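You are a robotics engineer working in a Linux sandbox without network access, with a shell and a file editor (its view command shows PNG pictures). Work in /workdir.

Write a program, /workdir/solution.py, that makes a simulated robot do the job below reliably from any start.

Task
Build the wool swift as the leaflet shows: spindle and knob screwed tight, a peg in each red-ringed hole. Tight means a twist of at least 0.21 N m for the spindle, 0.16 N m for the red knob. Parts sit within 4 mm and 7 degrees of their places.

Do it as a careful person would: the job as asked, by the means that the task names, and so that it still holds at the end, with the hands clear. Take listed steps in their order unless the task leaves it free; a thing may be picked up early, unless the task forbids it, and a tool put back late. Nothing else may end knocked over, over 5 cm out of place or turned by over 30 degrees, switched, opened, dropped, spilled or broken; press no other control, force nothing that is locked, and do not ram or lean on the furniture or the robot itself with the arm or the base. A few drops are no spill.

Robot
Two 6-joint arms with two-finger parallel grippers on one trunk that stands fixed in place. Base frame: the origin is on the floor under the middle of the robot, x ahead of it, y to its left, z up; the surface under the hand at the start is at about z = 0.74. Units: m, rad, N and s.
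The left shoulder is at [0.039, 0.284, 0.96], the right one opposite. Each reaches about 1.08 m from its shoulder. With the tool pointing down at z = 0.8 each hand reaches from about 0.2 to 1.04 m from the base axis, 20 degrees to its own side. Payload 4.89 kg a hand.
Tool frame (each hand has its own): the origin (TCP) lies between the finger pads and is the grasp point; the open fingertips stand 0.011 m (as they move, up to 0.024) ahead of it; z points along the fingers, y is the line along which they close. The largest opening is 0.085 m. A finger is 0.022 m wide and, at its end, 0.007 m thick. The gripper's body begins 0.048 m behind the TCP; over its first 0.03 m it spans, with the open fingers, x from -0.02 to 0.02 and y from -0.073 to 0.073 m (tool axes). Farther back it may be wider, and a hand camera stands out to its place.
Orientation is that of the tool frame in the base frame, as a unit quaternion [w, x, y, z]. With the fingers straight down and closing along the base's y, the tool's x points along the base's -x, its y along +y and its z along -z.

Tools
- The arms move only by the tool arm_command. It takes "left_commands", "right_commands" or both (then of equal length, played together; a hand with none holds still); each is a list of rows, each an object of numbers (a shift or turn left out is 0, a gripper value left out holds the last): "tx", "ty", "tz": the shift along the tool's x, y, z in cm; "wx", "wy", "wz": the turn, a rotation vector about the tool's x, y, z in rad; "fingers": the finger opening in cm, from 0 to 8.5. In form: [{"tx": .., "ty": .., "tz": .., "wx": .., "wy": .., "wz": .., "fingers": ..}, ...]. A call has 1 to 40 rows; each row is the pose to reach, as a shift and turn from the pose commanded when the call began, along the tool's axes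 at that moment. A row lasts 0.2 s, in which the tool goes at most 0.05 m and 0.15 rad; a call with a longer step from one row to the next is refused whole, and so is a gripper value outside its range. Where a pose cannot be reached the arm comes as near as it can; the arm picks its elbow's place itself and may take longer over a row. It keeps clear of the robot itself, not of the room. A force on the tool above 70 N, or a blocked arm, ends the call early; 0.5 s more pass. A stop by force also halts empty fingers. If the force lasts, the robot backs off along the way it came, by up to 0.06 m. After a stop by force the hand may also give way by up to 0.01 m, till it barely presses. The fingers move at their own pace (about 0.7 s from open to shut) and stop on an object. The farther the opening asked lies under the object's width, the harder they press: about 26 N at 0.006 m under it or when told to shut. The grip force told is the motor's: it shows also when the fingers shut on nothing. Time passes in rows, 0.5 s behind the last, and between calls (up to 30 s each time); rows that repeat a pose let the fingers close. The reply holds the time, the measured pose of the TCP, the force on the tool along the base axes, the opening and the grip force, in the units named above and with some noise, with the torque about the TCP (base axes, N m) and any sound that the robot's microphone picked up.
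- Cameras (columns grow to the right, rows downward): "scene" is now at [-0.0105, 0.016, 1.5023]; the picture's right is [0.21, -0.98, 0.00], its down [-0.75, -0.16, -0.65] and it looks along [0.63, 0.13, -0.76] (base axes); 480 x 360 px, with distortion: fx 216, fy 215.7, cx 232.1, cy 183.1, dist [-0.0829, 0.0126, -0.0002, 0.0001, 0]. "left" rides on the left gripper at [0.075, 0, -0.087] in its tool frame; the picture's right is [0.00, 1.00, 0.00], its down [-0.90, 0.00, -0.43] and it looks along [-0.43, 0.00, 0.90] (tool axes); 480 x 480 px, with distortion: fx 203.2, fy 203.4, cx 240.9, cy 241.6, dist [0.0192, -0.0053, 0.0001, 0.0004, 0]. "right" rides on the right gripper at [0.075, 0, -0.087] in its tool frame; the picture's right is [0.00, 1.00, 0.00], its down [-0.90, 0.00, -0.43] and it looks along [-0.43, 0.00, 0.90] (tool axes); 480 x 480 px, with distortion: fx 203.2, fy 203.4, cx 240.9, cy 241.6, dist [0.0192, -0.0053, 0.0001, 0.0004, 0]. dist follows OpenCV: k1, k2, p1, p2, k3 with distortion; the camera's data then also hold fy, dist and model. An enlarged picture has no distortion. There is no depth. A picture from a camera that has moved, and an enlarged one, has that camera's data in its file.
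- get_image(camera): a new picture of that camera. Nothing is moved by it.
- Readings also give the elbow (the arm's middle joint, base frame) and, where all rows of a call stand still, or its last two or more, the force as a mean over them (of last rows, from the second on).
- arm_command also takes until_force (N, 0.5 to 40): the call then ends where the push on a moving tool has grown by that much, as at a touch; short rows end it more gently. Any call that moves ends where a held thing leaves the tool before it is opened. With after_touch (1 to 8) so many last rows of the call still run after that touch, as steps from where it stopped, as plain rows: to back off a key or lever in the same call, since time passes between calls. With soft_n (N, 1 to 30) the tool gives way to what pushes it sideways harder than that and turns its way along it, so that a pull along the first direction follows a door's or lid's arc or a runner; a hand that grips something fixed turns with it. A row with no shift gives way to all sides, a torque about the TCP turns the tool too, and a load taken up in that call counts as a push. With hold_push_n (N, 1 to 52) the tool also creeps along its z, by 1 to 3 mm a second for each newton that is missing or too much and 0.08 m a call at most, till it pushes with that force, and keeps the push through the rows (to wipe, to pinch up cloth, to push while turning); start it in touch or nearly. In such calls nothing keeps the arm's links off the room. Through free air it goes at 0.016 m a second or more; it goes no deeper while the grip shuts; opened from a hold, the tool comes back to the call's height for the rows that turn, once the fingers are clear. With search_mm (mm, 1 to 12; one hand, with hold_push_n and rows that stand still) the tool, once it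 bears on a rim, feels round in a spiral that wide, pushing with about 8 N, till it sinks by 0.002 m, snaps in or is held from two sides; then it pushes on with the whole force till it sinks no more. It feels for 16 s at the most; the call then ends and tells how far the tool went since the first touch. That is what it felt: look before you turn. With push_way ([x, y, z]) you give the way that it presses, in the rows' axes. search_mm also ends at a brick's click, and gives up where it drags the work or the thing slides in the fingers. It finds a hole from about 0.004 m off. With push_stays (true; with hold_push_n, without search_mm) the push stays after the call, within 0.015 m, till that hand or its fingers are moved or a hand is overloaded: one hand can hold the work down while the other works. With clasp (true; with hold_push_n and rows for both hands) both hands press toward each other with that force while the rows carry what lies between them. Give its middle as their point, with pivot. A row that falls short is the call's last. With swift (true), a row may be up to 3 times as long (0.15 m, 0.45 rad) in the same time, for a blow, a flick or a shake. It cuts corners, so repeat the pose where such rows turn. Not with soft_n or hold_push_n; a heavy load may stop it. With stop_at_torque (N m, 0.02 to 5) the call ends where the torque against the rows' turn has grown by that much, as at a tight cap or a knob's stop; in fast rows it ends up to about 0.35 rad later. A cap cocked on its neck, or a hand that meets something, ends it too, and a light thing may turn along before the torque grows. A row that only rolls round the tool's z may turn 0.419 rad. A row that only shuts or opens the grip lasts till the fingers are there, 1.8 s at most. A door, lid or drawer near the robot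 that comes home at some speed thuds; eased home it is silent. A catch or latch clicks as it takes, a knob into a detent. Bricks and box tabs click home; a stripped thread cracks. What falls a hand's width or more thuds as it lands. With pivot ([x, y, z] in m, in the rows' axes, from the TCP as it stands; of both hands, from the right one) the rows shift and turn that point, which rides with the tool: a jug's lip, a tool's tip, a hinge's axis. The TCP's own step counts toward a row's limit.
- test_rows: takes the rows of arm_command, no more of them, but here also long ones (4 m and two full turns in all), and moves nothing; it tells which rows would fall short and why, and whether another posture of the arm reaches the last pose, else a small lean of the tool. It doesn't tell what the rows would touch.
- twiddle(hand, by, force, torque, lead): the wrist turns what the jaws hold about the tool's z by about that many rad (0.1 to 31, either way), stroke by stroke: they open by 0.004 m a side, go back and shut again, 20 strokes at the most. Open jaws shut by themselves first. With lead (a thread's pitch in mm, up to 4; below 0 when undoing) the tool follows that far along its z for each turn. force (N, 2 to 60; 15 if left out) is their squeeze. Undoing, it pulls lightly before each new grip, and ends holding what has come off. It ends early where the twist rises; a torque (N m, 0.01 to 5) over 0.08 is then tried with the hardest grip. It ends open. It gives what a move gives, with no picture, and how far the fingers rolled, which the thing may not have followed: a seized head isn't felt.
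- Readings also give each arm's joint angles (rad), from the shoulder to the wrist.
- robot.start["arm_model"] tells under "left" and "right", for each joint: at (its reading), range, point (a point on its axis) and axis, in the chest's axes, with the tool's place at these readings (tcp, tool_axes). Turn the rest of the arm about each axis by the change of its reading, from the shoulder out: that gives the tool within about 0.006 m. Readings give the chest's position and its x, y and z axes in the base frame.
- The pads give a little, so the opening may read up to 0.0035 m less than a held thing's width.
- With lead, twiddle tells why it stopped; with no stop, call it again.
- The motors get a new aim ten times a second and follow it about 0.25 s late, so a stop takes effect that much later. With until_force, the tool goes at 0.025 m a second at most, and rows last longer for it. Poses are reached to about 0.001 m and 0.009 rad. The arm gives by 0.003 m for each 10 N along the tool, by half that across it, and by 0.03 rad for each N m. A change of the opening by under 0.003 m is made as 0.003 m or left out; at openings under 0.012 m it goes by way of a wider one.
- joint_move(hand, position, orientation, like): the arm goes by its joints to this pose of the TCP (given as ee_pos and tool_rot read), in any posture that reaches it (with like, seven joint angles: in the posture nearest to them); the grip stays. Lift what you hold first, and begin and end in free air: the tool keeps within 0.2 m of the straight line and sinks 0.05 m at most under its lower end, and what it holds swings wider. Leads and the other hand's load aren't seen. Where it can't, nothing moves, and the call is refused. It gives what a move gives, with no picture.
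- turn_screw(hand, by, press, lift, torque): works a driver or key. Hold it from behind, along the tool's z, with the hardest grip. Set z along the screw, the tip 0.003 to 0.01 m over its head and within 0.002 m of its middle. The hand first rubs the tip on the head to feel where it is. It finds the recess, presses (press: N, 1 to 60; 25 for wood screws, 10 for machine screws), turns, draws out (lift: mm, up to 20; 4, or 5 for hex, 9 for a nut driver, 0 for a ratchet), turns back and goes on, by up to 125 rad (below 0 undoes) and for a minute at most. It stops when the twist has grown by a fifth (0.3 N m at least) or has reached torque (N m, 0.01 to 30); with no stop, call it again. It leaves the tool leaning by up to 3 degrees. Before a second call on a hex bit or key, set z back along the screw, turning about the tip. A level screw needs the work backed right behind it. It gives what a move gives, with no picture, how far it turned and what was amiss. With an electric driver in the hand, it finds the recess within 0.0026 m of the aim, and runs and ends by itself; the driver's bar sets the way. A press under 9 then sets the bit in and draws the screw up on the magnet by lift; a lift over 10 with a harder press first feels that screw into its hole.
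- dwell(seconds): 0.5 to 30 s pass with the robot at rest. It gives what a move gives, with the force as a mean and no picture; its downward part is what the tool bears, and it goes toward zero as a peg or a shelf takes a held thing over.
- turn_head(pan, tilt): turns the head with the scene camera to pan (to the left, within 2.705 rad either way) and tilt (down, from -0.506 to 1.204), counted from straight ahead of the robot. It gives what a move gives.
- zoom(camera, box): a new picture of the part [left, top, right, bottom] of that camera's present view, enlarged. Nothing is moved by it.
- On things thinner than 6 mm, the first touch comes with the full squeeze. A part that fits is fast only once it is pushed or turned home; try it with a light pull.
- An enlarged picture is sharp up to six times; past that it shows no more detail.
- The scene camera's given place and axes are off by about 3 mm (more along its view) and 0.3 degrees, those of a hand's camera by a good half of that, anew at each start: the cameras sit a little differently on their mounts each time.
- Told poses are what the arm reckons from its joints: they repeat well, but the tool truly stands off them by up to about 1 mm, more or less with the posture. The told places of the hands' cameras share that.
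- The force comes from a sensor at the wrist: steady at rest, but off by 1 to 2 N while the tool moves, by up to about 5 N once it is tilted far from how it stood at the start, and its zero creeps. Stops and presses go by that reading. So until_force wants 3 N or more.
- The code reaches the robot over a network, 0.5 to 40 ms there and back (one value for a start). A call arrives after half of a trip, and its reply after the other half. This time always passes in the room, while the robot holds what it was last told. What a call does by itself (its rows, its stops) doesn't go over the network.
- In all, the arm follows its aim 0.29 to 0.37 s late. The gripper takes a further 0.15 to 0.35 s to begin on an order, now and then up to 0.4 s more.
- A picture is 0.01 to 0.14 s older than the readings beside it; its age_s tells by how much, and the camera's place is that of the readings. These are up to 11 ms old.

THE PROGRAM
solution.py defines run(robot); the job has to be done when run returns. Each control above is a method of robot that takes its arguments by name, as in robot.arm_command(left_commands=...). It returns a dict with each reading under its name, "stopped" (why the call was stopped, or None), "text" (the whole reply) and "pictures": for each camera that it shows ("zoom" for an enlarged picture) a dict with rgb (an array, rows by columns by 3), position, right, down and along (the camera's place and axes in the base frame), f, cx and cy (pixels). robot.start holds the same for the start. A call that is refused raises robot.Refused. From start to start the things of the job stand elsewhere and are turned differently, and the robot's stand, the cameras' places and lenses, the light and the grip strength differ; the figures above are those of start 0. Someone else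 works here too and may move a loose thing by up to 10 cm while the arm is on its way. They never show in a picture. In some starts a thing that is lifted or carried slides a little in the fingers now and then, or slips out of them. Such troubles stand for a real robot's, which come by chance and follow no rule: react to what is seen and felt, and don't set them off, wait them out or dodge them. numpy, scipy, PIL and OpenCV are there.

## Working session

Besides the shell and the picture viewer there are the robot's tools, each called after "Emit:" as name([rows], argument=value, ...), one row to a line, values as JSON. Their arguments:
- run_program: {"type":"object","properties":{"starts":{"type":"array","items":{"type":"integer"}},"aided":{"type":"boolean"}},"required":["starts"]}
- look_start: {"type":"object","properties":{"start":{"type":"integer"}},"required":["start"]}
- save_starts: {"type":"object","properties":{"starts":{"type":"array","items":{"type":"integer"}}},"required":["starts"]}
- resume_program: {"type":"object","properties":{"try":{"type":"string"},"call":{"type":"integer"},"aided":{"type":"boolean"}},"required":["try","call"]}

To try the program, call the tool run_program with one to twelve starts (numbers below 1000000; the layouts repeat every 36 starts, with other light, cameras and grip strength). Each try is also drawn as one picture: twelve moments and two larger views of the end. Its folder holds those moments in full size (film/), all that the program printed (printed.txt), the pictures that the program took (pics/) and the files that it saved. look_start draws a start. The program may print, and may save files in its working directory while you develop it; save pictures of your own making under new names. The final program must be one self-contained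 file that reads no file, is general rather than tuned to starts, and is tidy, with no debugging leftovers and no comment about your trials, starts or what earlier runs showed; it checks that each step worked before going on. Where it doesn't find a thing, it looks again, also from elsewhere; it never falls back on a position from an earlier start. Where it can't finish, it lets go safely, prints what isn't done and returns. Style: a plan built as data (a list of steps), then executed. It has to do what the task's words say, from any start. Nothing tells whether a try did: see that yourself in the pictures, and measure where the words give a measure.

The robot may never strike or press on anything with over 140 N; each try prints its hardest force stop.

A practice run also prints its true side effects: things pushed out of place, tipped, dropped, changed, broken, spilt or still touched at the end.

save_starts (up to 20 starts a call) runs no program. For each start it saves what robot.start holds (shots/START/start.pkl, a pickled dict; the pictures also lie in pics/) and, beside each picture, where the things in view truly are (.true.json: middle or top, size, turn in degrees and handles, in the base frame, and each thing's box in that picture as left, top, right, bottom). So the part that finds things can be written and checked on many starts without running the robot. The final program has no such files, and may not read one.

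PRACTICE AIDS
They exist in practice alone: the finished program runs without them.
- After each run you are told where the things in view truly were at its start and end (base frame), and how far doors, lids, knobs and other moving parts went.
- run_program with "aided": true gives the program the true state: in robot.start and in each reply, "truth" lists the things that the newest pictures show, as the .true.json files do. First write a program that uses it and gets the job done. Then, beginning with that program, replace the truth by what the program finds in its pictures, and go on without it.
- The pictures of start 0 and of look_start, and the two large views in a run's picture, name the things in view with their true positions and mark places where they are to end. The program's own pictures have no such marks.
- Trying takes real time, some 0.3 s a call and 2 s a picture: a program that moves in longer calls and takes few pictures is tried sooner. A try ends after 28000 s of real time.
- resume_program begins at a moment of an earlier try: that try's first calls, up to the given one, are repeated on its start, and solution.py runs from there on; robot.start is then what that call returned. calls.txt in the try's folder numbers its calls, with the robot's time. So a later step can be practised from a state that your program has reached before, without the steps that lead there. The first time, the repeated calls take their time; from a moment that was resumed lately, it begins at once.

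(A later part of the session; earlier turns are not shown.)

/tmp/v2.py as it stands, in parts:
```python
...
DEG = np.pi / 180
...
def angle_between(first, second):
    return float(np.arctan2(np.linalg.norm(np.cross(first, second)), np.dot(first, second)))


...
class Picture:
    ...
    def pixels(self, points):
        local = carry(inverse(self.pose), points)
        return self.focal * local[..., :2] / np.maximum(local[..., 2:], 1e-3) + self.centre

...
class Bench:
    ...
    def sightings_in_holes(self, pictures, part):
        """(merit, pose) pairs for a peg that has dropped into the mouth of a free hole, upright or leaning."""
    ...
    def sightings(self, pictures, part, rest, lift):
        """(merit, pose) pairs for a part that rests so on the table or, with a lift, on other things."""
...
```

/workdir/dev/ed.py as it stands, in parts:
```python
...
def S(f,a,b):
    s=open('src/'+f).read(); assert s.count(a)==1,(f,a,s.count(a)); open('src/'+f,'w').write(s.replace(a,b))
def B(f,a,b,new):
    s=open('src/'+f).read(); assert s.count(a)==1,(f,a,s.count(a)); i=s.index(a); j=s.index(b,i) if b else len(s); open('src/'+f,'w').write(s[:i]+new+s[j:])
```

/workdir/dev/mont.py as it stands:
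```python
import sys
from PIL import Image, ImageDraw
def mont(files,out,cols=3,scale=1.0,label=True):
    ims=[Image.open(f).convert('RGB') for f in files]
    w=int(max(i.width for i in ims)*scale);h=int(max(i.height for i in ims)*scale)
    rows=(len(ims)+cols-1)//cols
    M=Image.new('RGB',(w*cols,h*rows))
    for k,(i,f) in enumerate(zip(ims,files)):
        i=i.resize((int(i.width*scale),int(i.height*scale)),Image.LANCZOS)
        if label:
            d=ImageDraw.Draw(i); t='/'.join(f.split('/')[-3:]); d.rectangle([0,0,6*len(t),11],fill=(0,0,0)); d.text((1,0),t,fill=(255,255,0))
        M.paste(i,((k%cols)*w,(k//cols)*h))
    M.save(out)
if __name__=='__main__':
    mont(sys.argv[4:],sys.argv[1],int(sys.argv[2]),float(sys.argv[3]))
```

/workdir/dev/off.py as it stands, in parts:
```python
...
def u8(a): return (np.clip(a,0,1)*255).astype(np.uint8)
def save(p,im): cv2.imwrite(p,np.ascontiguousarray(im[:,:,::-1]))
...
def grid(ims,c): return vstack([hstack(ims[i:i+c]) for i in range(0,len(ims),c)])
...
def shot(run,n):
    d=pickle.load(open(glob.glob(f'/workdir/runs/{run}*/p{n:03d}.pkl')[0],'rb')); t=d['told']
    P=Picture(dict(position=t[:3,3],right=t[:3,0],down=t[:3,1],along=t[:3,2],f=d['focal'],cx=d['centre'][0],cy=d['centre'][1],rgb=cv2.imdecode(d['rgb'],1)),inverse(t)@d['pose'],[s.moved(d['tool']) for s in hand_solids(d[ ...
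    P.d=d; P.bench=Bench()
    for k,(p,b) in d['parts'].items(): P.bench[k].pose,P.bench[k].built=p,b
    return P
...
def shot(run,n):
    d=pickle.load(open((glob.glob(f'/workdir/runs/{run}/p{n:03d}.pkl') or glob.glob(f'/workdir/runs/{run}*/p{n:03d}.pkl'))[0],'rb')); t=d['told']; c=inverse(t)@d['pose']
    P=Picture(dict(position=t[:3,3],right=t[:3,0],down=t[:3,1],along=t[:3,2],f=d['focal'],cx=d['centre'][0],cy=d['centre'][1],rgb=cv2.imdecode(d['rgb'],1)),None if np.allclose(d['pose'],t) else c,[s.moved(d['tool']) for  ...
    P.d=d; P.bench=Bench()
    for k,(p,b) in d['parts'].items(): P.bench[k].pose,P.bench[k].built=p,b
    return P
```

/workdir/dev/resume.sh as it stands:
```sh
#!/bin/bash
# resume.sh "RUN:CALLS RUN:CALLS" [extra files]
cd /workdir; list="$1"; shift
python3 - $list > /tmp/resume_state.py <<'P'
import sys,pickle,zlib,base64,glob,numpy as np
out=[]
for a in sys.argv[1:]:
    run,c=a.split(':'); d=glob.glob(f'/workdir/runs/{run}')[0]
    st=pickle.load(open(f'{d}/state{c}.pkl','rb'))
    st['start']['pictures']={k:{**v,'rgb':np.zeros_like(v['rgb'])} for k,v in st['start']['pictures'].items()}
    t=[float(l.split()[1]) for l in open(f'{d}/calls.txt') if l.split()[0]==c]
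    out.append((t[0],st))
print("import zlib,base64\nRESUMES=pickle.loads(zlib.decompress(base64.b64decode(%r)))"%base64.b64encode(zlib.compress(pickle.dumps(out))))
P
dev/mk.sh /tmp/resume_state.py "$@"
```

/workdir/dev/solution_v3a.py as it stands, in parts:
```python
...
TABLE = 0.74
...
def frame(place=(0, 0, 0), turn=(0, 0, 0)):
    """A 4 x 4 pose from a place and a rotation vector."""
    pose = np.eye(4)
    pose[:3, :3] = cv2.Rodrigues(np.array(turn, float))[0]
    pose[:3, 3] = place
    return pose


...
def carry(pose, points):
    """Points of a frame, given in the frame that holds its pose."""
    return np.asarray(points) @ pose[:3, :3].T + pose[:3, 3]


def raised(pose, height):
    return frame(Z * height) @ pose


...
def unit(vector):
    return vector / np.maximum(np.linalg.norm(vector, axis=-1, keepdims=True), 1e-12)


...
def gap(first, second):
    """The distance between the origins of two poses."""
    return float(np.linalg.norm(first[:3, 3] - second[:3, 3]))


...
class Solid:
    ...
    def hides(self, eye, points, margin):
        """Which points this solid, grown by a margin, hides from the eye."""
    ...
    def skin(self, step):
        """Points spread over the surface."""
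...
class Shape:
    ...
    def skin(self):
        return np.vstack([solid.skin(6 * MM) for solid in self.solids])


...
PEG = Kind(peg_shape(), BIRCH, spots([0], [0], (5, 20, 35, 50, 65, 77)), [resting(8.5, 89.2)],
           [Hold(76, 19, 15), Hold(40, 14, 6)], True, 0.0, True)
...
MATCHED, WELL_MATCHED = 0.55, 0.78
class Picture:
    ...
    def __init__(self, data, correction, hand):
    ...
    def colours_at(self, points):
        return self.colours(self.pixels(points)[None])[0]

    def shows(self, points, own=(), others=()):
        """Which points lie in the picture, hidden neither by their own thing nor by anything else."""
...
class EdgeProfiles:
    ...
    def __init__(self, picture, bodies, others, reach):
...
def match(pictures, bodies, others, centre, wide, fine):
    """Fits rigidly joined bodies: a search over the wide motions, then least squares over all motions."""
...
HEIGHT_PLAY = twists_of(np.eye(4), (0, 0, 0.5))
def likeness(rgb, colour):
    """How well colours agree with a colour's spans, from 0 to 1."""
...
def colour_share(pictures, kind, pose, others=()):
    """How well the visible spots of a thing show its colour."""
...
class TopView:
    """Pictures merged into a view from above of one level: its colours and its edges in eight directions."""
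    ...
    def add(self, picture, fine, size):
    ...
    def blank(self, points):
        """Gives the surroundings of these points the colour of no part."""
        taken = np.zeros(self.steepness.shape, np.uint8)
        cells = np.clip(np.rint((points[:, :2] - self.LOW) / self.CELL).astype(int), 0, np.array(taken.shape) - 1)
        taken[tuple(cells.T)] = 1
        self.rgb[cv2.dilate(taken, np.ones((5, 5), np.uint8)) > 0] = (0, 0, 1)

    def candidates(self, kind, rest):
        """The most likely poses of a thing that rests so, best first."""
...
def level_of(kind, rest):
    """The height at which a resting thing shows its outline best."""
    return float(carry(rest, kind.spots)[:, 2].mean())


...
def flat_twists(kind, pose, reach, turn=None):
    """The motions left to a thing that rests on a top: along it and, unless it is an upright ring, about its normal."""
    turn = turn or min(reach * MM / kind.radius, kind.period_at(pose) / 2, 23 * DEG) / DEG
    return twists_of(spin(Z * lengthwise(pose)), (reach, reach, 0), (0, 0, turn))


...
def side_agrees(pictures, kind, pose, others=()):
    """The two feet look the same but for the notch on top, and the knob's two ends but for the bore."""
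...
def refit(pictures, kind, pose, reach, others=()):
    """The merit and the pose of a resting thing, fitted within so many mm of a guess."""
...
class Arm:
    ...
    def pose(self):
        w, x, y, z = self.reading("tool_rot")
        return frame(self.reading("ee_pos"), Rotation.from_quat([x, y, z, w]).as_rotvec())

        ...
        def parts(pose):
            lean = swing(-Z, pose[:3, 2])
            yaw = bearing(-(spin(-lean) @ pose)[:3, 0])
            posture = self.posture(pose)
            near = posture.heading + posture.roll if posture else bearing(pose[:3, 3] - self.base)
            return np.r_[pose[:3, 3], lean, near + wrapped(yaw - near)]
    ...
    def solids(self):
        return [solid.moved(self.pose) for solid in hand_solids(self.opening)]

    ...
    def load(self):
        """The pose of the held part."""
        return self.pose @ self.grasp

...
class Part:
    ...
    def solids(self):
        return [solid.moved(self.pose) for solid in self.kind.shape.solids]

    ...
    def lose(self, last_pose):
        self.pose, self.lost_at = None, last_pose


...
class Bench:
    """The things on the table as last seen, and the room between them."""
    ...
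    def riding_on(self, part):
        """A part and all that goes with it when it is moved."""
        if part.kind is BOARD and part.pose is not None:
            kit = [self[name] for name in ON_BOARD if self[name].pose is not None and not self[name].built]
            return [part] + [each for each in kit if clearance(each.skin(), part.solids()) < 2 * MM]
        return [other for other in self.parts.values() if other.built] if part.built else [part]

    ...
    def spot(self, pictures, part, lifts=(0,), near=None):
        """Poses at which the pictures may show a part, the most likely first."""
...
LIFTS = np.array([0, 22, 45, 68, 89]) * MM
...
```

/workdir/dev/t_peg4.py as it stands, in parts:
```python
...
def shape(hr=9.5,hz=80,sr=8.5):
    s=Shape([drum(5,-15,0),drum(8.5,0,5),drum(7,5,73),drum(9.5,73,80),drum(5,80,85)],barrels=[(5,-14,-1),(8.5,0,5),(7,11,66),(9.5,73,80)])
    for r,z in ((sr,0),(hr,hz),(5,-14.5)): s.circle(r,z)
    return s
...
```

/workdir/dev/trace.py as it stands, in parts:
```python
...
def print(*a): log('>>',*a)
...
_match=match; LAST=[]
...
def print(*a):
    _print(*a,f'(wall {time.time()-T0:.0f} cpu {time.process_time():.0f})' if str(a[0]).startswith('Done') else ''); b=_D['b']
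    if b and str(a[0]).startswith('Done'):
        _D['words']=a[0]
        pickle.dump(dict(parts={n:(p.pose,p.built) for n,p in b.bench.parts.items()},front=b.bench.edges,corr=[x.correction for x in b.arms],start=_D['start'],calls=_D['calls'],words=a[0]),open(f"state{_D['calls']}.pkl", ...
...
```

```bash
cd /workdir && cat > dev/q5.py <<'E'
exec(open('/workdir/dev/ed.py').read())
S('d_search.py','def __init__(self, pictures, height):','def __init__(self, pictures, height, others=()):')
S('d_search.py','self.add(picture, fine, tuple(cells[::-1]))','self.add(picture, fine, tuple(cells[::-1]), others)')
S('d_search.py','def add(self, picture, fine, size):','def add(self, picture, fine, size, others):')
S('d_search.py','shown = picture.shows(sparse.reshape(-1, 3)).reshape(sparse.shape[:2]).astype(np.uint8)\n        steepness = cv2.erode(shown, np.ones((3, 3), np.uint8)) * unit(picture.eye - sparse)[..., 2]',
'''shown, free = (picture.shows(sparse.reshape(-1, 3), (), cover).reshape(sparse.shape[:2])
                       for cover in ((), others))
        steepness = free * cv2.erode(shown.astype(np.uint8), np.ones((3, 3))) * unit(picture.eye - sparse)[..., 2]''')
B('d_search.py','    def blank(self, points):','    def candidates(self','')
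S('d_search.py','''"""Pictures merged into a view from above of one level: its colours and its edges in eight directions."""''',
'''"""Pictures merged into a view from above of one level: its colours and its edges in eight directions.
    What other things hide in a picture is left out."""''')
B('d_search.py','def refit(',None,'''def refit(pictures, kind, pose, reach, others=()):
    """The merit and the pose of a resting thing, fitted within so many mm of a guess.
    A round thing is fitted to its best picture alone, and counts for less if that shows only some of it."""
    shown = {picture: picture.shows(carry(pose, kind.spots), (), others).mean() for picture in pictures}
    near, weight = [picture for picture in pictures if shown[picture]], 1.0
    if not near:
        return 0.0, pose
    if kind.is_round:
        near = [max(near, key=lambda picture: 5 * shown[picture] + unit(picture.eye - pose[:3, 3])[2])]
        weight = np.sqrt(shown[near[0]])
    found = match(near, [(kind.shape, pose)], others, pose[:3, 3], flat_twists(kind, pose, reach), HEIGHT_PLAY)
    look = (near, kind, found.motion @ pose, others)
    merit = weight * found.support * colour_share(*look) * side_agrees(*look)
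    return merit, raised(look[2], pose[2, 3] - look[2][2, 3])
''')
B('f_bench.py','        rest = raised(rest, TABLE + lift)\n','        if lift:','''        rest, is_lost = raised(rest, TABLE + lift), part.lost_at is not None
        others = self.solids(*self.riding_on(part)) if is_lost else []
        guesses = TopView(pictures, level_of(part.kind, rest), others).candidates(part.kind, rest)
''')
S('f_bench.py','pose, 12 if lift else 6)','pose, 12 if lift else 6, others)')
S('f_bench.py','''                if found.support > MATCHED:
                    yield found.support, found.motion @ pose''','''                if found.support > MATCHED:
                    yield found.support * colour_share(pictures, PEG, found.motion @ pose, others), found.motion @ pose''')
E
python3 dev/q5.py
cat > dev/t_spot2.py <<'E'
exec(open('/workdir/dev/off.py').read())
import re,os
sys.modules['old']=type(sys)('old'); old=sys.modules['old'].__dict__; exec(open('/workdir/dev/solution_v3a.py').read(),old)
TN={'spacer':'wooden spacer','collar':'brass collar','knob':'red knob'}
cases=[]
for log in sorted(glob.glob('/workdir/runs/0[345]*/log.txt')):
    run=log.split('/')[-2]
    for line in open(log):
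        m=re.search(r'spot (.*?) p(\d+)-(\d+)',line)
        if m and os.path.exists(f'/workdir/runs/{run}/p{int(m[2]):03d}.pkl'): cases.append((run,m[1],int(m[2]),int(m[3])))
k,K=int(sys.argv[1]),int(sys.argv[2])
cache=pickle.load(open(f'/tmp/oldspot{k}.pkl','rb')) if os.path.exists(f'/tmp/oldspot{k}.pkl') else {}
for case in cases[k::K]:
    run,name,a,z=case
    Ps=[shot(run,n) for n in range(a,z+1)]; d=Ps[0].d
    tn=TN.get(name,'peg' if name.startswith('peg') else name); off=0.025 if name=='spindle' else 0.0345 if tn=='peg' else 0
    T=[t for p in Ps for t in p.d['truth'] or [] if t['name']==tn]
    if tn=='peg': T=[t for t in T if all(p is None or n==name or not n.startswith('peg') or np.linalg.norm(carry(p,Z*off)-t['centre'])>0.012 for n,(p,_) in d['parts'].items())]
    out=[]
    for g in (old,G):
        if g is old and case in cache: out.append(cache[case]); continue
        b=g['Bench'](); b.edges=(0.3,-0.45,0.9)
        for kk,(p,bu) in d['parts'].items(): b[kk].pose,b[kk].built=p,bu
        first=Ps[0].d['tool'].copy(); first[2,3]=0.8
        last=first if z-a==3 or not T else frame(np.array(T[0]['centre'])+(0.05,0.05,0.05)); b[name].lose(last)
        t0=time.process_time(); r=b.spot(Ps,b[name],LIFTS,last)
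        e=[min([np.linalg.norm(carry(p,Z*off)-t['centre']) for t in T] or [9]) for p in r]
        out.append(f"n{len(r):2} "+' '.join(f'{min(x*1000,999):3.0f}' for x in e[:4]).ljust(16)+f'{time.process_time()-t0:3.0f}s')
        if g is old: cache[case]=out[-1]; pickle.dump(cache,open(f'/tmp/oldspot{k}.pkl','wb'))
    print(run[:3]+run[9:],name.ljust(12),f'{a}-{z}'.ljust(8),(f"z{T[0]['centre'][2]:.3f} t{T[0]['tilt']}" if T else 'unseen').ljust(12),'|',out[0],'|',out[1],flush=True)
E
(python3 dev/t_spot2.py 0 2 > /tmp/s0.txt 2>&1 & python3 dev/t_spot2.py 1 2 > /tmp/s1.txt 2>&1; wait); sort /tmp/s0.txt /tmp/s1.txt
```

```text
Still running in the background as job /tmp/bash_jobs.1000/b5e5a901051c (pid 11528).
```

```bash
cd /workdir && sort /tmp/s0.txt /tmp/s1.txt | cut -c1-120
```

```text
03415 lower foot   11-14    z0.770 t8    | n 5   4 111  46 157   6s | n 5   4 111  46 157   7s
03415 upper foot   120-123  z0.767 t19   | n 6   5  60  98  49   6s | n 6   5  98  60  49   7s
03415 upper foot   125-132  z0.767 t19   | n 5   3 134 110 113   8s | n 5   3 134 110 113   9s
03415 upper foot   134-143  z0.767 t19   | n 3   3  37  44       9s | n 3   3  37  44      11s
03415 upper foot   277-280  z0.767 t19   | n 6   5  60  52 141   5s | n 6   5  60  52 141   7s
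03415 upper foot   282-289  z0.767 t19   | n 4   3 135 110 125   8s | n 5   3 135  85 110  10s
03415 upper foot   291-300  z0.767 t19   | n 3   3  36 135       9s | n 3   3  36 135      11s
03418 lower foot   11-14    z0.753 t0    | n 3   3  45 151       6s | n 3   3  45 151       7s
03418 spacer       107-110  z0.758 t90   | n19   3 437 433 432   7s | n21 445 445 437 433   8s
03418 spacer       112-119  z0.758 t90   | n24   8 488 468 471  10s | n24 488 468 471 473  14s
03418 spacer       122-131  z0.758 t90   | n22 449 464 514 471  13s | n22 449 471 464 514  17s
03418 spacer       140-143  z0.758 t90   | n17 435 444 434 433   6s | n18 446 435 434 444   8s
03418 spacer       146-153  z0.758 t90   | n23 468 563   8 999  10s | n22 468 563 487 999  13s
03418 spacer       156-165  z0.758 t90   | n20 451 515 472 465  12s | n20 451 515 472 465  16s
03418 spacer       74-77    z0.758 t90   | n16   6 433 435 432   7s | n18 433 445 435 432   9s
03418 spacer       78-85    z0.758 t90   | n24 470 487 470 469  11s | n23 470 470 487 469  14s
03418 spacer       89-98    z0.758 t90   | n21 482 515 442 503  14s | n22 482 515 442 503  18s
03418 spindle      52-55    z0.753 t100  | n11   2   4  65  24   5s | n12   2   2  65 244   6s
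03418 upper foot   36-39    z0.753 t0    | n 3   2  91 122       6s | n 3   2  91 122       8s
03615 bearing ring 115-118  z0.770 t0    | n10   2   2   2   2   6s | n10   2   2   2   2   8s
03615 dark arm     130-133  z0.758 t90   | n 0                   9s | n 0                  11s
03615 dark arm     134-141  z0.758 t90   | n 3  11 606 589      11s | n 3  11 606 589      12s
03615 dark arm     144-153  z0.758 t90   | n 4   9  58  63 121  13s | n 4   9  58  63 121  15s
03615 dark arm     162-165  z0.758 t90   | n 0                   9s | n 0                  10s
03615 dark arm     166-173  z0.758 t90   | n 2  11 580          10s | n 2  11 580          13s
03615 dark arm     176-185  z0.758 t90   | n 5   9  64  64 121  13s | n 5   9  64  64 121  15s
03615 dark arm     194-197  z0.758 t90   | n 0                   9s | n 0                  10s
03615 dark arm     198-205  z0.758 t90   | n 1  13              10s | n 1  13              13s
03615 dark arm     207-216  z0.758 t90   | n 5   9  65  63 127  14s | n 5   9  65  63 127  16s
03615 lower foot   11-14    z0.770 t8    | n 4   4 110  51  43   6s | n 4   4 110  51  43   7s
03615 spacer       99-102   z0.775 t0    | n21   1   8   6   9   6s | n18   1   8   6   9   8s
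03615 spindle      78-81    z0.753 t100  | n12   1   4  29 117   5s | n11   1   4  29 108   6s
03615 upper foot   56-59    z0.767 t22   | n 6   8  59 139  96   6s | n 7   8  58 139  96   7s
03618 bearing ring 94-97    unseen       | n 7 999 999 999 999   6s | n 8 999 999 999 999   7s
03618 collar       141-144  z0.744 t0    | n24   2 213 296 228   6s | n17   2  22  12 257   8s
03618 dark arm     110-113  z0.775 t0    | n 2   2  62           9s | n 2   2  62          11s
03618 knob         156-159  unseen       | n11 999 999 999 999   8s | n12 999 999 999 999  11s
03618 knob         184-187  z0.757 t89   | n15   4   8   4  12   9s | n14   4   8   4  12  11s
03618 lower foot   11-14    z0.753 t0    | n 2   3 151           6s | n 2   3 151           7s
03618 pale arm     126-129  z0.749 t0    | n 9   2  65  61 114   9s | n 8   2  65  61 114  11s
03618 spacer       69-72    unseen       | n17 999 999 999 999   6s | n19 999 999 999 999   8s
03618 spacer       75-82    unseen       | n24 999 999 999 999  10s | n24 999 999 999 999  13s
03618 spindle      51-54    z0.763 t75   | n10  11 242 200  59   5s | n12 197  11  59  10   6s
03618 upper foot   35-38    z0.753 t0    | n 2   2  99           6s | n 2   2  99           7s
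03737 knob         63-66    z0.753 t180  | n16   2   2  12   9   9s | n15   2   2   2  12  11s
03737 knob         82-85    z0.757 t89   | n16   6   6   5   5   8s | n16   6   4   6   2  11s
03737 peg 1        102-105  z0.804 t25   | n12   1 299 297 172   9s | n11   1 297 172 109  10s
03737 peg 1        106-113  z0.804 t25   | n14   2 430 439 196  13s | n14   2 430 439 196  15s
03737 peg 2        138-141  z0.749 t89   | n16   1   1  15  17  12s | n16   1   1  15  17  14s
03737 peg 2        142-149  z0.749 t89   | n14   1  13   3 146  15s | n14   1   3   3 146  17s
03737 peg 2        150-159  z0.749 t89   | n10   0  12   1 351  20s | n11   0  12   1 311  21s
03737 peg 2        166-169  z0.749 t89   | n17   1  11   2 246  13s | n16   1  11   2 246  12s
03737 peg 2        171-178  z0.749 t89   | n18   1  12   1  11  15s | n17   1  12   1  11  17s
03737 peg 2        179-188  z0.749 t89   | n12   1  12   1 377  20s | n11   1  12   1 377  22s
03737 peg 3        201-204  z0.766 t112  | n14   1  12 201 239   9s | n14   1  12 201 239   9s
03737 peg 3        205-212  z0.766 t112  | n15   1  13 108  24  15s | n15   1  13  18 108  17s
03737 peg 4        221-224  z0.763 t73   | n16   1  13  12  12  12s | n14   1  13  12  12  14s
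03737 peg 4        235-238  z0.767 t114  | n18   9  18   9   3  14s | n17   9  18   9   3  12s
03737 peg 4        242-249  z0.767 t114  | n11   3 267  25 457  17s | n14  19  13   3  18  19s
03737 peg 4        262-265  z0.764 t110  | n17 185   4  17 295  11s | n16   4  17 295 302  11s
03738 knob         63-66    z0.757 t90   | n14   6   5  10   9   8s | n19   6   5  10   5  11s
03738 knob         75-78    z0.757 t90   | n14   4   5   8   5   8s | n16   4   5   8   5  11s
03811 peg 1        8-11     z0.749 t89   | n16   2  12 191 219  10s | n15   2  12  19 219   9s
03811 peg 3        35-38    z0.749 t89   | n15  10   2 264  95  10s | n13  10   2  17  10  12s
03811 peg 4        50-53    z0.749 t89   | n16  11   2   8 267   9s | n15  11   2   8 264   9s
03911 peg 1        8-11     z0.798 t0    | n14   1 469 460 460   7s | n12   1 460 460 237   8s
03911 peg 2        23-26    z0.798 t0    | n15   2 383  53  45   9s | n10   2  53 237  45  11s
03911 peg 3        38-41    z0.798 t0    | n 6   1  52 512  46  10s | n 6   1  32 512  46  12s
03911 peg 4        53-56    z0.749 t89   | n16   2  11 310 313  11s | n14   2  11  19  17  14s
04011 peg 1        8-11     z0.749 t89   | n12   1  13 282 169  10s | n13   1  13 282  17  12s
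04011 peg 2        23-26    z0.749 t89   | n15   1  19   3 246  11s | n15   1  19   3  21  13s
04011 peg 3        39-42    z0.798 t0    | n 7   2  32  46 242  12s | n 8   2  64  46 242  13s
04011 peg 4        54-57    z0.749 t89   | n14  11   2  17 331  14s | n14  11   2  17  29  14s
04137 peg 1        6-9      z0.749 t89   | n13   1   1  12 297  13s | n11  12   1   1 297  14s
04137 peg 2        102-109  z0.804 t25   | n11   2 108 429 439  19s | n11   2 108 429 439  21s
04137 peg 2        18-21    z0.804 t25   | n15 428   1 326 319  14s | n14 428 326 491 530  15s
04137 peg 2        25-32    z0.804 t25   | n15   3 311 429  63  19s | n15   3 429  63  72  20s
04137 peg 2        36-45    z0.804 t25   | n13   1 357 312  66  23s | n12   1 357  64 312  25s
04137 peg 2        53-56    z0.804 t25   | n14 322   1 428 323  14s | n14 428 531 325 528  15s
04137 peg 2        60-67    z0.804 t25   | n14   2 429 196 438  18s | n16   2 429 196 438  20s
04137 peg 2        71-80    z0.804 t25   | n10   1  66 356 309  23s | n11   1 309 375 356  24s
04137 peg 2        95-98    z0.804 t25   | n14   2 428 583 320  13s | n14 428 489 510 527  14s
04237 knob         6-9      z0.753 t180  | n15   2   2   4   6  11s | n15   2   2   2   5  13s
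04522 lower foot   11-14    z0.753 t0    | n 6   3 110 155 111   8s | n 6   3 110 155 111   8s
05033 collar       1-4      z0.744 t0    | n17   2  11  14  10   7s | n14   2  13  10  10   9s
05134 peg 1        1-4      z0.760 t104  | n17 383 121 219 466  12s | n16 466 245 244 156  13s
05134 peg 1        19-28    z0.760 t104  | n13 191 127 527 523  22s | n12 527 523 524 191  25s
05134 peg 1        39-42    z0.760 t104  | n14  23  11 382 181  14s | n14  23  11 181 238  14s
05134 peg 1        8-15     z0.760 t104  | n10 211 172 248 518  16s | n10 172 248 518 511  19s
```

```bash
cd /workdir && cat > dev/t_spot3.py <<'E'
exec(open('/workdir/dev/off.py').read())
TN={'spacer':'wooden spacer','collar':'brass collar','knob':'red knob'}
ims=[]
for run,name,a,z in (('034_start18','spacer',74,77),('036_start18','spindle',51,54),('041_start37','peg 2',95,98)):
    Ps=[shot(run,n) for n in range(a,z+1)]; d=Ps[0].d; b=Ps[0].bench; b.edges=(0.3,-0.45,0.9)
    tn=TN.get(name,'peg' if name.startswith('peg') else name); off=0.025 if name=='spindle' else 0.0345 if tn=='peg' else 0
    T=[t for p in Ps for t in p.d['truth'] or [] if t['name']==tn and t['tilt']]
    last=d['tool'].copy(); last[2,3]=0.8; part=b[name]; part.lose(last); print(run,name,T[0]['centre'],last[:3,3])
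    found=[(m,p,l) for l,r in itertools.product(LIFTS,part.kind.rests) for m,p in b.sightings(Ps,part,r,l)]
    if tn=='peg': found+=[(m,p,-1) for m,p in b.sightings_in_holes(Ps,part)]
    err=lambda p:np.linalg.norm(carry(p,Z*off)-T[0]['centre'])
    found.sort(key=lambda e:-e[0])
    for m,p,l in found[:4]+[e for e in found[4:] if err(e[1])<0.015][:2]: print(f'  {m:.2f} lift{l*1000:.0f} err{err(p)*1000:.0f}',p[:3,3],f'tilt{angle_between(p[:3,2],Z)/DEG:.0f}',[round(P.shows(carry(p,part.kind.spots),(),b.solids(part)).mean(),2) for P in Ps])
    for pt in (np.array(T[0]['centre']),found[0][1][:3,3]):
        P=max(Ps,key=lambda P:P.shows(pt[None])[0]+unit(P.eye-pt)[2]); c=P.pixels(pt).astype(int); im=np.pad(u8(P.rgb),((70,70),(70,70),(0,0)))
        c=np.clip(c,0,479); ims.append(cv2.resize(im[c[1]:c[1]+140,c[0]:c[0]+140],None,fx=2,fy=2))
save('/tmp/f.png',grid(ims,4))
E
python3 dev/t_spot3.py
```

```text
034_start18 spacer [0.58, -0.15, 0.758] [ 0.5801 -0.0481  0.8   ]
  0.49 lift22 err432 [0.5395 0.28   0.777 ] tilt90 [np.float64(0.0), np.float64(1.0), np.float64(0.0), np.float64(0.0)]
  0.48 lift22 err439 [0.54   0.2871 0.769 ] tilt0 [np.float64(0.0), np.float64(1.0), np.float64(0.0), np.float64(0.0)]
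  0.47 lift0 err433 [0.6221 0.2811 0.759 ] tilt90 [np.float64(0.0), np.float64(1.0), np.float64(0.0), np.float64(0.0)]
  0.44 lift22 err445 [0.6616 0.2875 0.769 ] tilt0 [np.float64(0.0), np.float64(1.0), np.float64(0.0), np.float64(0.0)]
  0.18 lift0 err7 [ 0.5787 -0.1515  0.751 ] tilt0 [np.float64(1.0), np.float64(0.0), np.float64(1.0), np.float64(0.0)]
036_start18 spindle [0.676, -0.043, 0.763] [0.5981 0.0266 0.8   ]
  0.65 lift22 err11 [ 0.6713 -0.0698  0.7712] tilt87 [np.float64(1.0), np.float64(0.0), np.float64(1.0), np.float64(0.0)]
  0.52 lift22 err59 [ 0.6546 -0.018   0.7831] tilt100 [np.float64(1.0), np.float64(0.0), np.float64(1.0), np.float64(0.0)]
  0.51 lift22 err10 [ 0.6674 -0.0177  0.7821] tilt116 [np.float64(1.0), np.float64(0.0), np.float64(1.0), np.float64(0.0)]
  0.50 lift0 err197 [ 0.4812 -0.0426  0.7568] tilt100 [np.float64(1.0), np.float64(0.0), np.float64(0.0), np.float64(1.0)]
041_start37 peg 2 [0.774, -0.141, 0.804] [0.5693 0.0243 0.8   ]
  0.69 lift89 err428 [0.4651 0.111  0.8372] tilt90 [np.float64(0.0), np.float64(0.67), np.float64(0.0), np.float64(1.0)]
  0.56 lift0 err309 [ 0.73   -0.4378  0.7485] tilt89 [np.float64(1.0), np.float64(0.0), np.float64(0.0), np.float64(0.0)]
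  0.52 lift0 err326 [ 0.5808 -0.4189  0.7485] tilt89 [np.float64(1.0), np.float64(0.0), np.float64(0.0), np.float64(0.0)]
  0.52 lift-1000 err2 [ 0.79   -0.1423  0.773 ] tilt25 [np.float64(0.0), np.float64(0.0), np.float64(1.0), np.float64(0.0)]
```

View /tmp/f.png

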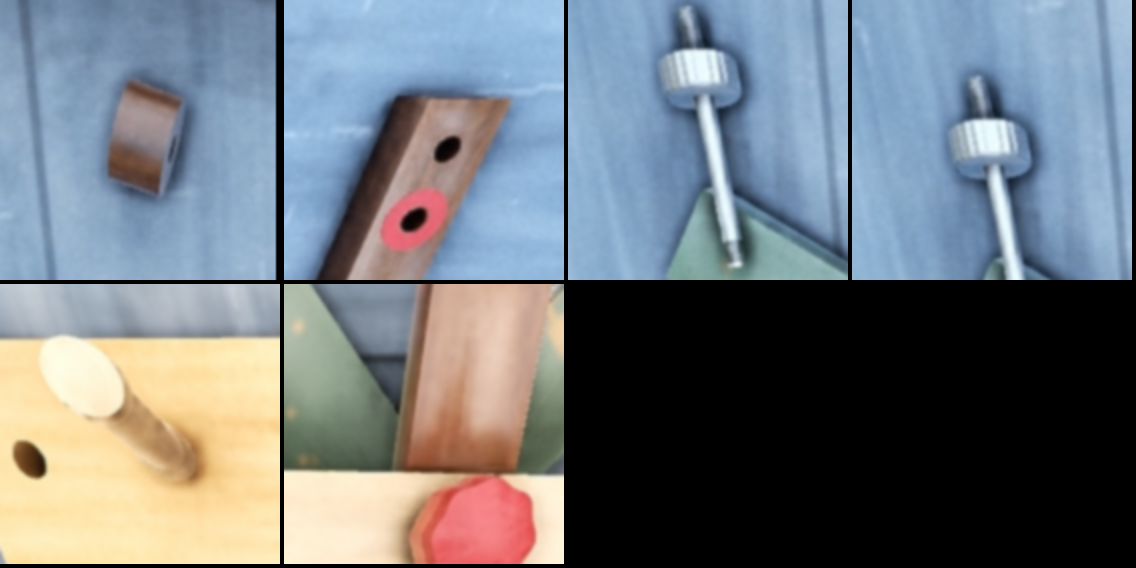

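```bash
cd /workdir && cat > dev/q6.py <<'E'
exec(open('/workdir/dev/ed.py').read())
old=open('dev/solution_v3a.py').read(); i=old.index('    def blank(self'); j=old.index('    def candidates(self')
S('d_search.py','    def candidates(self',old[i:j]+'    def candidates(self')
S('f_bench.py','''        guesses = TopView(pictures, level_of(part.kind, rest), others).candidates(part.kind, rest)
''','''        view = TopView(pictures, level_of(part.kind, rest), others)
        if is_lost and not lift:
            view.blank(self.skin(*self.riding_on(part)))
        guesses = view.candidates(part.kind, rest)
''')
S('f_bench.py','yield found.support * colour_share(pictures, PEG, found.motion @ pose, others), found.motion @ pose','yield found.support, found.motion @ pose')
E
python3 dev/q6.py
cat > dev/t_spot4.py <<'E'
exec(open('/workdir/dev/t_spot2.py').read().split("cache=")[0])
out=[]; FE={}
_refit=G['refit']; _match=G['match']; last_match=[None]
def match_(*a): last_match[0]=(_match(*a),a); return last_match[0][0]
def refit_(pictures,kind,pose,reach,others=()):
    last_match[0]=None; m,p=_refit(pictures,kind,pose,reach,others)
    if last_match[0]:
        f,a=last_match[0]; near=a[0]; pts=carry(p,kind.spots); P=near[0]
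        behind=pts+unit(pts-P.eye)*0.2; back=np.zeros(len(pts),bool)
        for q in B.parts.values():
            if q.pose is not None:
                hit=np.any([s.hides(P.eye,behind,0.003) for s in q.solids()],0); back|=hit&(likeness(P.colours_at(pts),q.kind.colour)>0.4)
        FE[id(p)]=(f.support,colour_share(near,kind,p,others),P.shows(pts,(),others).mean(),float(side_agrees(near,kind,p,others)),back.mean(),f.strokes)
    return m,p
G['match']=match_; G['refit']=refit_
for case in cases[k::K]:
    run,name,a,z=case
    Ps=[shot(run,n) for n in range(a,z+1)]; d=Ps[0].d
    tn=TN.get(name,'peg' if name.startswith('peg') else name); off=0.025 if name=='spindle' else 0.0345 if tn=='peg' else 0
    T=[t for p in Ps for t in p.d['truth'] or [] if t['name']==tn]
    if tn=='peg': T=[t for t in T if all(p is None or n==name or not n.startswith('peg') or np.linalg.norm(carry(p,Z*off)-t['centre'])>0.012 for n,(p,_) in d['parts'].items())]
    if not T or not (tn=='peg' or Bench()[name].kind.is_round): continue
    B=b=Ps[0].bench; b.edges=(0.3,-0.45,0.9); part=b[name]
    first=d['tool'].copy(); first[2,3]=0.8
    last=first if z-a==3 else frame(np.array(T[0]['centre'])+(0.05,0.05,0.05)); part.lose(last); FE.clear()
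    found=[(m,p,l) for l,r in itertools.product(LIFTS,part.kind.rests) for m,p in b.sightings(Ps,part,r,l)]
    if tn=='peg': found+=[(m,p,-1) for m,p in b.sightings_in_holes(Ps,part)]
    rows=[dict(m=m,lift=l,gap=gap(p,last),err=min(np.linalg.norm(carry(p,Z*off)-t['centre']) for t in T),fe=FE.get(id(p),(m,1,1,1,0,99) if l<0 else (0,0,0,0,0,0))) for m,p,l in found]
    out.append((case,rows)); pickle.dump(out,open(f'/tmp/feat{k}.pkl','wb'))
E
(nohup python3 dev/t_spot4.py 0 2 > /tmp/s0.txt 2>&1 &); (nohup python3 dev/t_spot4.py 1 2 > /tmp/s1.txt 2>&1 &)
echo "ONLY=('collar','knob','peg 1','peg 2','peg 3','peg 4'); SEED=1; SHARE=(0.6,0.95)" > /tmp/cfg.py; dev/resume.sh "048_start33:254" /tmp/cfg.py dev/drop.py
```

```text
(no output)
```

Emit:
resume_program(try="048_start33", call=254, aided=true)

```text
start 33: the program ran to its end; ended at 2918 s after 781 calls; force stops 0; side effects: swift peg on the floor; picture: runs/052_start33/film.png
truly, at the start (base frame, m): lower foot middle [0.724, 0.481, 0.753], turned -9.0 degrees; upper foot middle [0.73, 0.033, 0.753], turned -11.0 degrees; wooden spacer middle [0.683, -0.139, 0.775], turned -93.0 degrees; bearing ring middle [0.656, -0.075, 0.768], turned -93.0 degrees; dark arm middle [0.835, 0.56, 0.749], turned 0.0 degrees; pale arm middle [0.707, 0.654, 0.749], turned 9.0 degrees; brass collar middle [0.603, -0.134, 0.768], turned -93.0 degrees; peg middle [0.866, -0.088, 0.798], turned -93.0 degrees; peg middle [0.862, -0.148, 0.798], turned -93.0 degrees; peg middle [0.811, -0.085, 0.798], turned -93.0 degrees; peg middle [0.807, -0.145, 0.798], turned -93.0 degrees; spindle middle [0.87, 0.247, 0.753], turned 67.0 degrees; red knob middle [0.747, -0.146, 0.776], turned -93.0 degrees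; parts board middle [0.729, -0.11, 0.752], turned -93.0 degrees
truly, at the end (base frame, m): lower foot middle [0.498, 0.128, 0.753], turned 44.0 degrees; upper foot middle [0.498, 0.128, 0.753], turned -45.0 degrees; dark arm middle [0.498, 0.128, 0.82], turned -152.0 degrees; pale arm middle [0.498, 0.128, 0.82], turned -62.0 degrees; brass collar middle [0.498, 0.128, 0.833], turned -151.0 degrees; peg middle [0.568, -0.005, 0.864], turned 151.0 degrees; peg middle [0.401, 0.009, 0.009], turned 105.0 degrees; peg middle [0.63, 0.199, 0.863], turned -139.0 degrees; red knob middle [0.498, 0.128, 0.852], turned -98.0 degrees; sieve plate middle [0.66, -0.78, 0.752], turned -90.0 degrees; lavender basket middle [0.72, -0.695, 0.775], turned -90.0 degrees; parts board middle [0.729, -0.11, 0.752], turned -93.0 degrees
77 troubles; [1035 2918s] >> Not done: put in peg 2; check the arms' angle; move the hands clear.
```

```bash
cd /workdir; grep -E "DROP|KEEP|>>|spot|roll|loose|MOVED|STOP|VIA|CRASH|Error" runs/052_start33/log.txt | grep -v "Trouble: TEST\|is not seen where\|loose .* False" | cut -c1-175 | head -90; cat /tmp/s0.txt /tmp/s1.txt; ls -la /tmp/feat*
```

```text
[254 0s] >> Looking for the collar. 
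[261 750s]   spot collar p1-4 8s [0.539 0.021 0.744] err(1.2 -0.8 0.5); [0.539 0.012 0.753] err(1.0 -9.7 9.0); 
[265 771s]   swing (roll) left (-24.2)
[284 822s] DROP collar 0.79 [0.498 0.131 0.869]
[298 843s] >> Trouble: the collar does not sit in its place. 
[298 843s] >> Looking for the collar. 
[304 851s]   spot collar p16-19 8s [0.507 0.109 0.833] err(0.5 -0.5 0.5); [0.507 0.109 0.833] err(0.5 -0.5 0.5); 
[318 884s] >> Done: slide on the brass collar. (wall 129 cpu 30)
[328 912s] DROP knob 0.74 [0.498 0.13  0.878]
[342 939s] >> Trouble: the knob does not sit in its place. 
[342 939s] >> Looking for the knob. 
[348 947s]   spot knob p32-35 11s [0.36  0.182 0.844] err(-103.1 176.2 92.4); [0.544 0.266 0.844] err(81.0 260.2 92.4); 
[348 947s]   plan knob l w34/50 lean36 yaw-113 [0.36  0.182 0.844] VIA [0.47 0.3 ]
[350 968s]   plan knob l w34/50 lean53 yaw-24 [0.544 0.266 0.844] VIA [0.47 0.3 ]
[352 982s]   plan knob l w34/50 lean36 yaw2 [0.546 0.259 0.844] VIA [0.47 0.3 ]
[367 1013s]   spot knob p39-46 20s [0.463 0.004 0.752] err(-0.1 -2.0 0.5); [0.464 0.007 0.757] err(1.4 0.6 5.0); 
[389 1078s]   spot knob p50-59 26s [0.358 0.18  0.844] err(-105.3 174.4 92.4); 
[391 1109s]   swing (roll) left (-45.1)
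[402 1135s] >> Trouble: the knob was not found. 
[415 1155s] >> Trouble: the knob does not sit in its place. 
[415 1155s] >> Looking for the knob. 
[421 1162s]   spot knob p68-71 11s [0.463 0.005 0.752] err(-0.4 -0.8 0.5); [0.463 0.005 0.752] err(-0.3 -0.9 0.5); 
[437 1203s] >> Done: set the red knob on the spindle. (wall 481 cpu 138)
[439 1205s]   swing (roll) left (67.9)
[449 1232s] >> Done: keep the arms off the feet's ends. (wall 525 cpu 139)
[465 1335s]   twiddle 30.0  | fingers rolled: 19.199 | strokes: 7 z 0.8705
[466 1402s]   twiddle 22.6  | fingers rolled: 15.708 | strokes: 6 z 0.8669
[467 1438s]   STOP twiddle it turns too hard, or the strokes slip, at about 0.33 N m
[467 1438s]   twiddle 6.9  | fingers rolled: 3.438 | strokes: 4 | stopped: it turns too hard, or the strokes slip, at about 0.33 N m z 0.8664
[502 1482s] >> Done: screw the knob tight. (wall 971 cpu 140)
[505 1492s]   swing (roll) left (6.6)
[517 1521s] >> Done: set the arms between the feet. (wall 997 cpu 141)
[528 1551s] DROP peg 1 0.86 [0.498 0.278 0.859]
[542 1579s] >> Trouble: the peg 1 does not sit in its place. 
[542 1579s] >> Looking for the peg 1. 
[548 1586s]   spot peg 1 p91-94 9s [0.567 0.254 0.748] err(0.2 0.6 -0.0) tilt89; [0.647 0.13  0.838] err(31.6 -130.4 120.6) tilt89; 
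[562 1625s] >> Done: put in peg 1. (wall 1074 cpu 157)
[572 1651s] DROP peg 2 0.90 [ 0.5   -0.022  0.858]
[586 1677s] >> Trouble: the peg 2 does not sit in its place. 
[586 1677s] >> Looking for the peg 2. 
[593 1694s]   spot peg 2 p107-110 9s [0.359 0.059 0.748] err(-173.1 -219.3 -114.0); [0.648 0.127 0.838] err(137.4 -143.5 6.3); 
[614 1753s]   spot peg 2 p114-121 14s [0.358 0.026 0.748] err(-174.3 -253.7 -114.0); [ 0.568 -0.044  0.772] err(-263.3 40.7 -25.0); 
[642 1844s]   spot peg 2 p125-134 18s [ 0.359 -0.123  0.748] err(-173.9 -401.6 -114.0); [0.696 0.121 0.837] err(163.7 -158.3 -25.0); 
[646 1875s]   plan peg 2 r w14/30 lean0 yaw94 [ 0.564 -0.161  0.772] VIA [ 0.47 -0.15]
[652 1896s]   swing (roll) left (-45.5)
[662 1929s] >> Trouble: the peg 2 was not found. 
[684 1977s] DROP peg 3 0.95 [0.393 0.233 0.858]
[698 2005s] >> Trouble: the peg 3 does not sit in its place. 
[698 2005s] >> Looking for the peg 3. 
[704 2012s]   spot peg 3 p153-156 8s [0.401 0.221 0.837] err(-0.6 -0.4 1.0) tilt89; [0.458 0.164 0.837] err(7.7 -9.0 1.0) tilt89; 
[718 2048s] >> Done: put in peg 3. (wall 1394 cpu 228)
[728 2075s] DROP peg 4 0.85 [0.606 0.024 0.858]
[742 2102s] >> Trouble: the peg 4 does not sit in its place. 
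[742 2102s] >> Looking for the peg 4. 
[749 2118s]   spot peg 4 p169-172 10s [ 0.417 -0.055  0.748] err(0.4 -0.8 -0.0) tilt89; [0.474 0.002 0.748] err(8.8 7.6 -0.0) tilt89; 
[753 2137s]   swing (roll) left (-18.8)
[765 2168s]   plan peg 4 r w14/30 lean0 yaw45 [ 0.417 -0.055  0.748] VIA [ 0.47 -0.05]
[768 2184s]   loose peg 4 True 0.67 tilt 89 err(0.4 -0.9 -0.6) tilt89
[768 2184s]   plan peg 4 r w14/30 lean0 yaw45 [ 0.417 -0.055  0.748] VIA [ 0.47 -0.05]
[794 2239s] >> Done: put in peg 4. (wall 1556 cpu 255)
[794 2239s] >> Looking for the peg 2. 
[800 2248s]   spot peg 2 p183-186 8s [ 0.63  -0.369  0.748] err(30.9 -365.1 -115.0); [ 0.643 -0.163  0.772] err(43.2 -155.4 -91.0); 
[824 2314s]   spot peg 2 p190-197 15s [0.358 0.006 0.748] err(-242.0 11.5 -115.0); [ 0.569 -0.371  0.748] err(-30.7 -367.4 -115.0); 
[852 2403s]   spot peg 2 p201-210 18s [ 0.359 -0.122  0.748] err(-240.5 -117.9 -115.0); [ 0.871 -0.179  0.772] err(309.4 -139.2 -91.0); 
[863 2467s]   swing (roll) left (45.0)
[873 2498s] >> Trouble: the peg 2 was not found. 
[884 2515s] >> Looking for the peg 2. 
[891 2530s]   spot peg 2 p221-224 8s [0.36  0.059 0.748] err(-28.9 -113.9 -114.0); [0.36  0.095 0.748] err(-28.7 -80.6 -114.0); 
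[912 2586s]   spot peg 2 p228-235 15s [ 0.452 -0.009  0.837] err(103.7 -165.4 3.6); [0.358 0.006 0.748] err(-30.8 -167.4 -114.0); 
[934 2646s]   spot peg 2 p239-248 18s [ 0.359 -0.123  0.748] err(-29.7 -296.7 -114.0); [0.358 0.325 0.748] err(-30.7 151.0 -114.0); 
[936 2671s]   plan peg 2 r w14/30 lean0 yaw-180 [0.358 0.325 0.748] VIA [0.47 0.3 ]
[946 2718s]   swing (roll) left (-45.3)
[958 2754s] >> Trouble: the peg 2 was not found. 
[969 2771s] >> Looking for the peg 2. 
[976 2785s]   spot peg 2 p259-262 8s [ 0.562 -0.157  0.772] err(28.5 -154.3 -91.0); [ 0.642 -0.163  0.772] err(40.0 -155.5 -91.0); 
[1000 2851s]   spot peg 2 p266-273 14s [0.358 0.006 0.748] err(-244.9 11.4 -115.0); [0.47  0.097 0.837] err(-130.9 90.6 -26.0); 
[1007 2888s] >> Trouble: the left arm fell short of its goal. 
[1009 2890s] >> Trouble: the left arm fell short of its goal. 
[1010 2891s] >> Trouble: the right arm fell short of its goal. 
[1011 2892s] >> Trouble: the right arm fell short of its goal. 
[1012 2892s] >> Trouble: the left arm fell short of its goal. 
[1013 2893s] >> Trouble: the left arm fell short of its goal. 
[1015 2896s] >> Trouble: the left arm fell short of its goal. 
[1016 2898s] >> Trouble: the left arm fell short of its goal. 
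[1016 2898s] >> Looking for the peg 2. 
[1018 2900s] >> Trouble: the left arm fell short of its goal. 
[1019 2901s] >> Trouble: the right arm fell short of its goal. 
[1020 2902s] >> Trouble: the right arm fell short of its goal. 
[1021 2902s] >> Trouble: the left arm fell short of its goal. 
[1022 2903s] >> Trouble: the left arm fell short of its goal. 
-rw-r--r-- 1 agent agent 84930 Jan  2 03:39 /tmp/feat0.pkl
-rw-r--r-- 1 agent agent 82913 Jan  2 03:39 /tmp/feat1.pkl
```

```bash
cd /workdir && awk -F'[][ ]' '$2>=367 && $2<=378' runs/052_start33/log.txt | cut -c1-200; echo; awk -F'[][ ]' '$2>=1000 && $2<=1014' runs/052_start33/log.txt | cut -c1-260; python3 dev/mont.py /tmp/f.png 3 0.8 runs/052_start33/ov04[789].jpg runs/052_start33/film/11*.png runs/052_start33/ov27[456].jpg
```

```text
[367 1013s]   spot knob p39-46 20s [0.463 0.004 0.752] err(-0.1 -2.0 0.5); [0.464 0.007 0.757] err(1.4 0.6 5.0); 
[367 1013s]   plan NONE knob [0.463 0.004 0.752]
[369 1045s]   track ov047 knob NO 0.00/0 (0.0 0.0 0.0) (0.0) err(-0.1 -2.0 0.5) colour 0.50
[369 1045s]   loose knob False 0.00 tilt 0 err(-0.1 -2.0 0.5)
[369 1045s] >> Trouble: the knob is not seen where it was expected. 
[369 1045s]   plan NONE knob [0.464 0.007 0.757]
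[371 1048s]   track ov048 knob NO 0.00/0 (0.0 0.0 0.0) (0.0) err(1.4 0.6 5.0) colour 0.50
[371 1048s]   loose knob False 0.00 tilt 90 err(1.4 0.6 5.0)
[371 1048s] >> Trouble: the knob is not seen where it was expected. 
[371 1048s]   plan NONE knob [ 0.454 -0.009  0.757]
[373 1050s]   track ov049 knob NO 0.00/0 (0.0 0.0 0.0) (0.0) err(-9.2 -14.9 5.0) colour 0.50
[373 1050s]   loose knob False 0.00 tilt 90 err(-9.2 -14.9 5.0)
[373 1050s] >> Trouble: the knob is not seen where it was expected. 

[1000 2851s]   spot peg 2 p266-273 14s [0.358 0.006 0.748] err(-244.9 11.4 -115.0); [0.47  0.097 0.837] err(-130.9 90.6 -26.0); 
[1000 2851s]   plan peg 2 l w19/35 lean46 yaw180 [0.358 0.006 0.748] 
[1004 2881s]   track ov274 peg 2 NO 0.09/105 (-1.6 4.3 0.0) (-6.7) err(-244.9 11.4 -115.0) colour 0.47
[1004 2881s]   loose peg 2 False 0.14 tilt 89 err(-244.9 11.4 -115.0)
[1004 2881s] >> Trouble: the peg 2 is not seen where it was expected. 
[1004 2881s]   plan peg 2 l w19/35 lean46 yaw-161 [0.47  0.097 0.837] 
[1006 2885s]   track ov275 peg 2 NO 0.34/111 (-3.2 3.7 0.1) (-2.5) err(-130.9 90.6 -26.0) colour 0.76
[1006 2885s]   loose peg 2 False 0.42 tilt 89 err(-130.9 90.6 -26.0)
[1006 2885s] >> Trouble: the peg 2 is not seen where it was expected. 
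[1006 2885s]   plan peg 2 l w14/30 lean36 yaw177 [ 0.359 -0.288  0.748] 
[1007 2888s]   TEXT left hand out of reach, approached as far as the arm can: row 9 (row 9: the arm would meet the other arm; short by 0.003 m and 0.0 rad)
[1007 2888s] >> Trouble: the left arm fell short of its goal. 
[1008 2889s]   TEXT left hand out of reach, approached as far as the arm can: row 1 (row 1: the arm would meet the other arm; short by 0.036 m and 0.0 rad)
[1009 2890s]   TEXT left hand out of reach, approached as far as the arm can: row 1 (row 1: the arm would meet the other arm; short by 0.037 m and 0.122 rad)
[1009 2890s] >> Trouble: the left arm fell short of its goal. 
[1010 2891s]   TEXT right hand out of reach, approached as far as the arm can: row 1 (row 1: the arm would meet the other arm; short by 0.012 m and 0.0 rad)
[1010 2891s] >> Trouble: the right arm fell short of its goal. 
[1011 2892s]   TEXT right hand out of reach, approached as far as the arm can: row 1 (row 1: the arm would meet the other arm; short by 0.012 m and 0.0 rad)
[1011 2892s] >> Trouble: the right arm fell short of its goal. 
[1012 2892s]   TEXT left hand out of reach, approached as far as the arm can: row 1 (row 1: the arm would meet the other arm; short by 0.012 m and 0.0 rad)
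[1012 2892s] >> Trouble: the left arm fell short of its goal. 
[1013 2893s]   TEXT left hand out of reach, approached as far as the arm can: row 1 (row 1: the arm would meet the other arm; short by 0.012 m and 0.0 rad)
[1013 2893s] >> Trouble: the left arm fell short of its goal. 
[1014 2895s]   TEXT left hand out of reach, approached as far as the arm can: row 1 (row 1: the arm would meet the other arm; short by 0.038 m and 0.0 rad)
```

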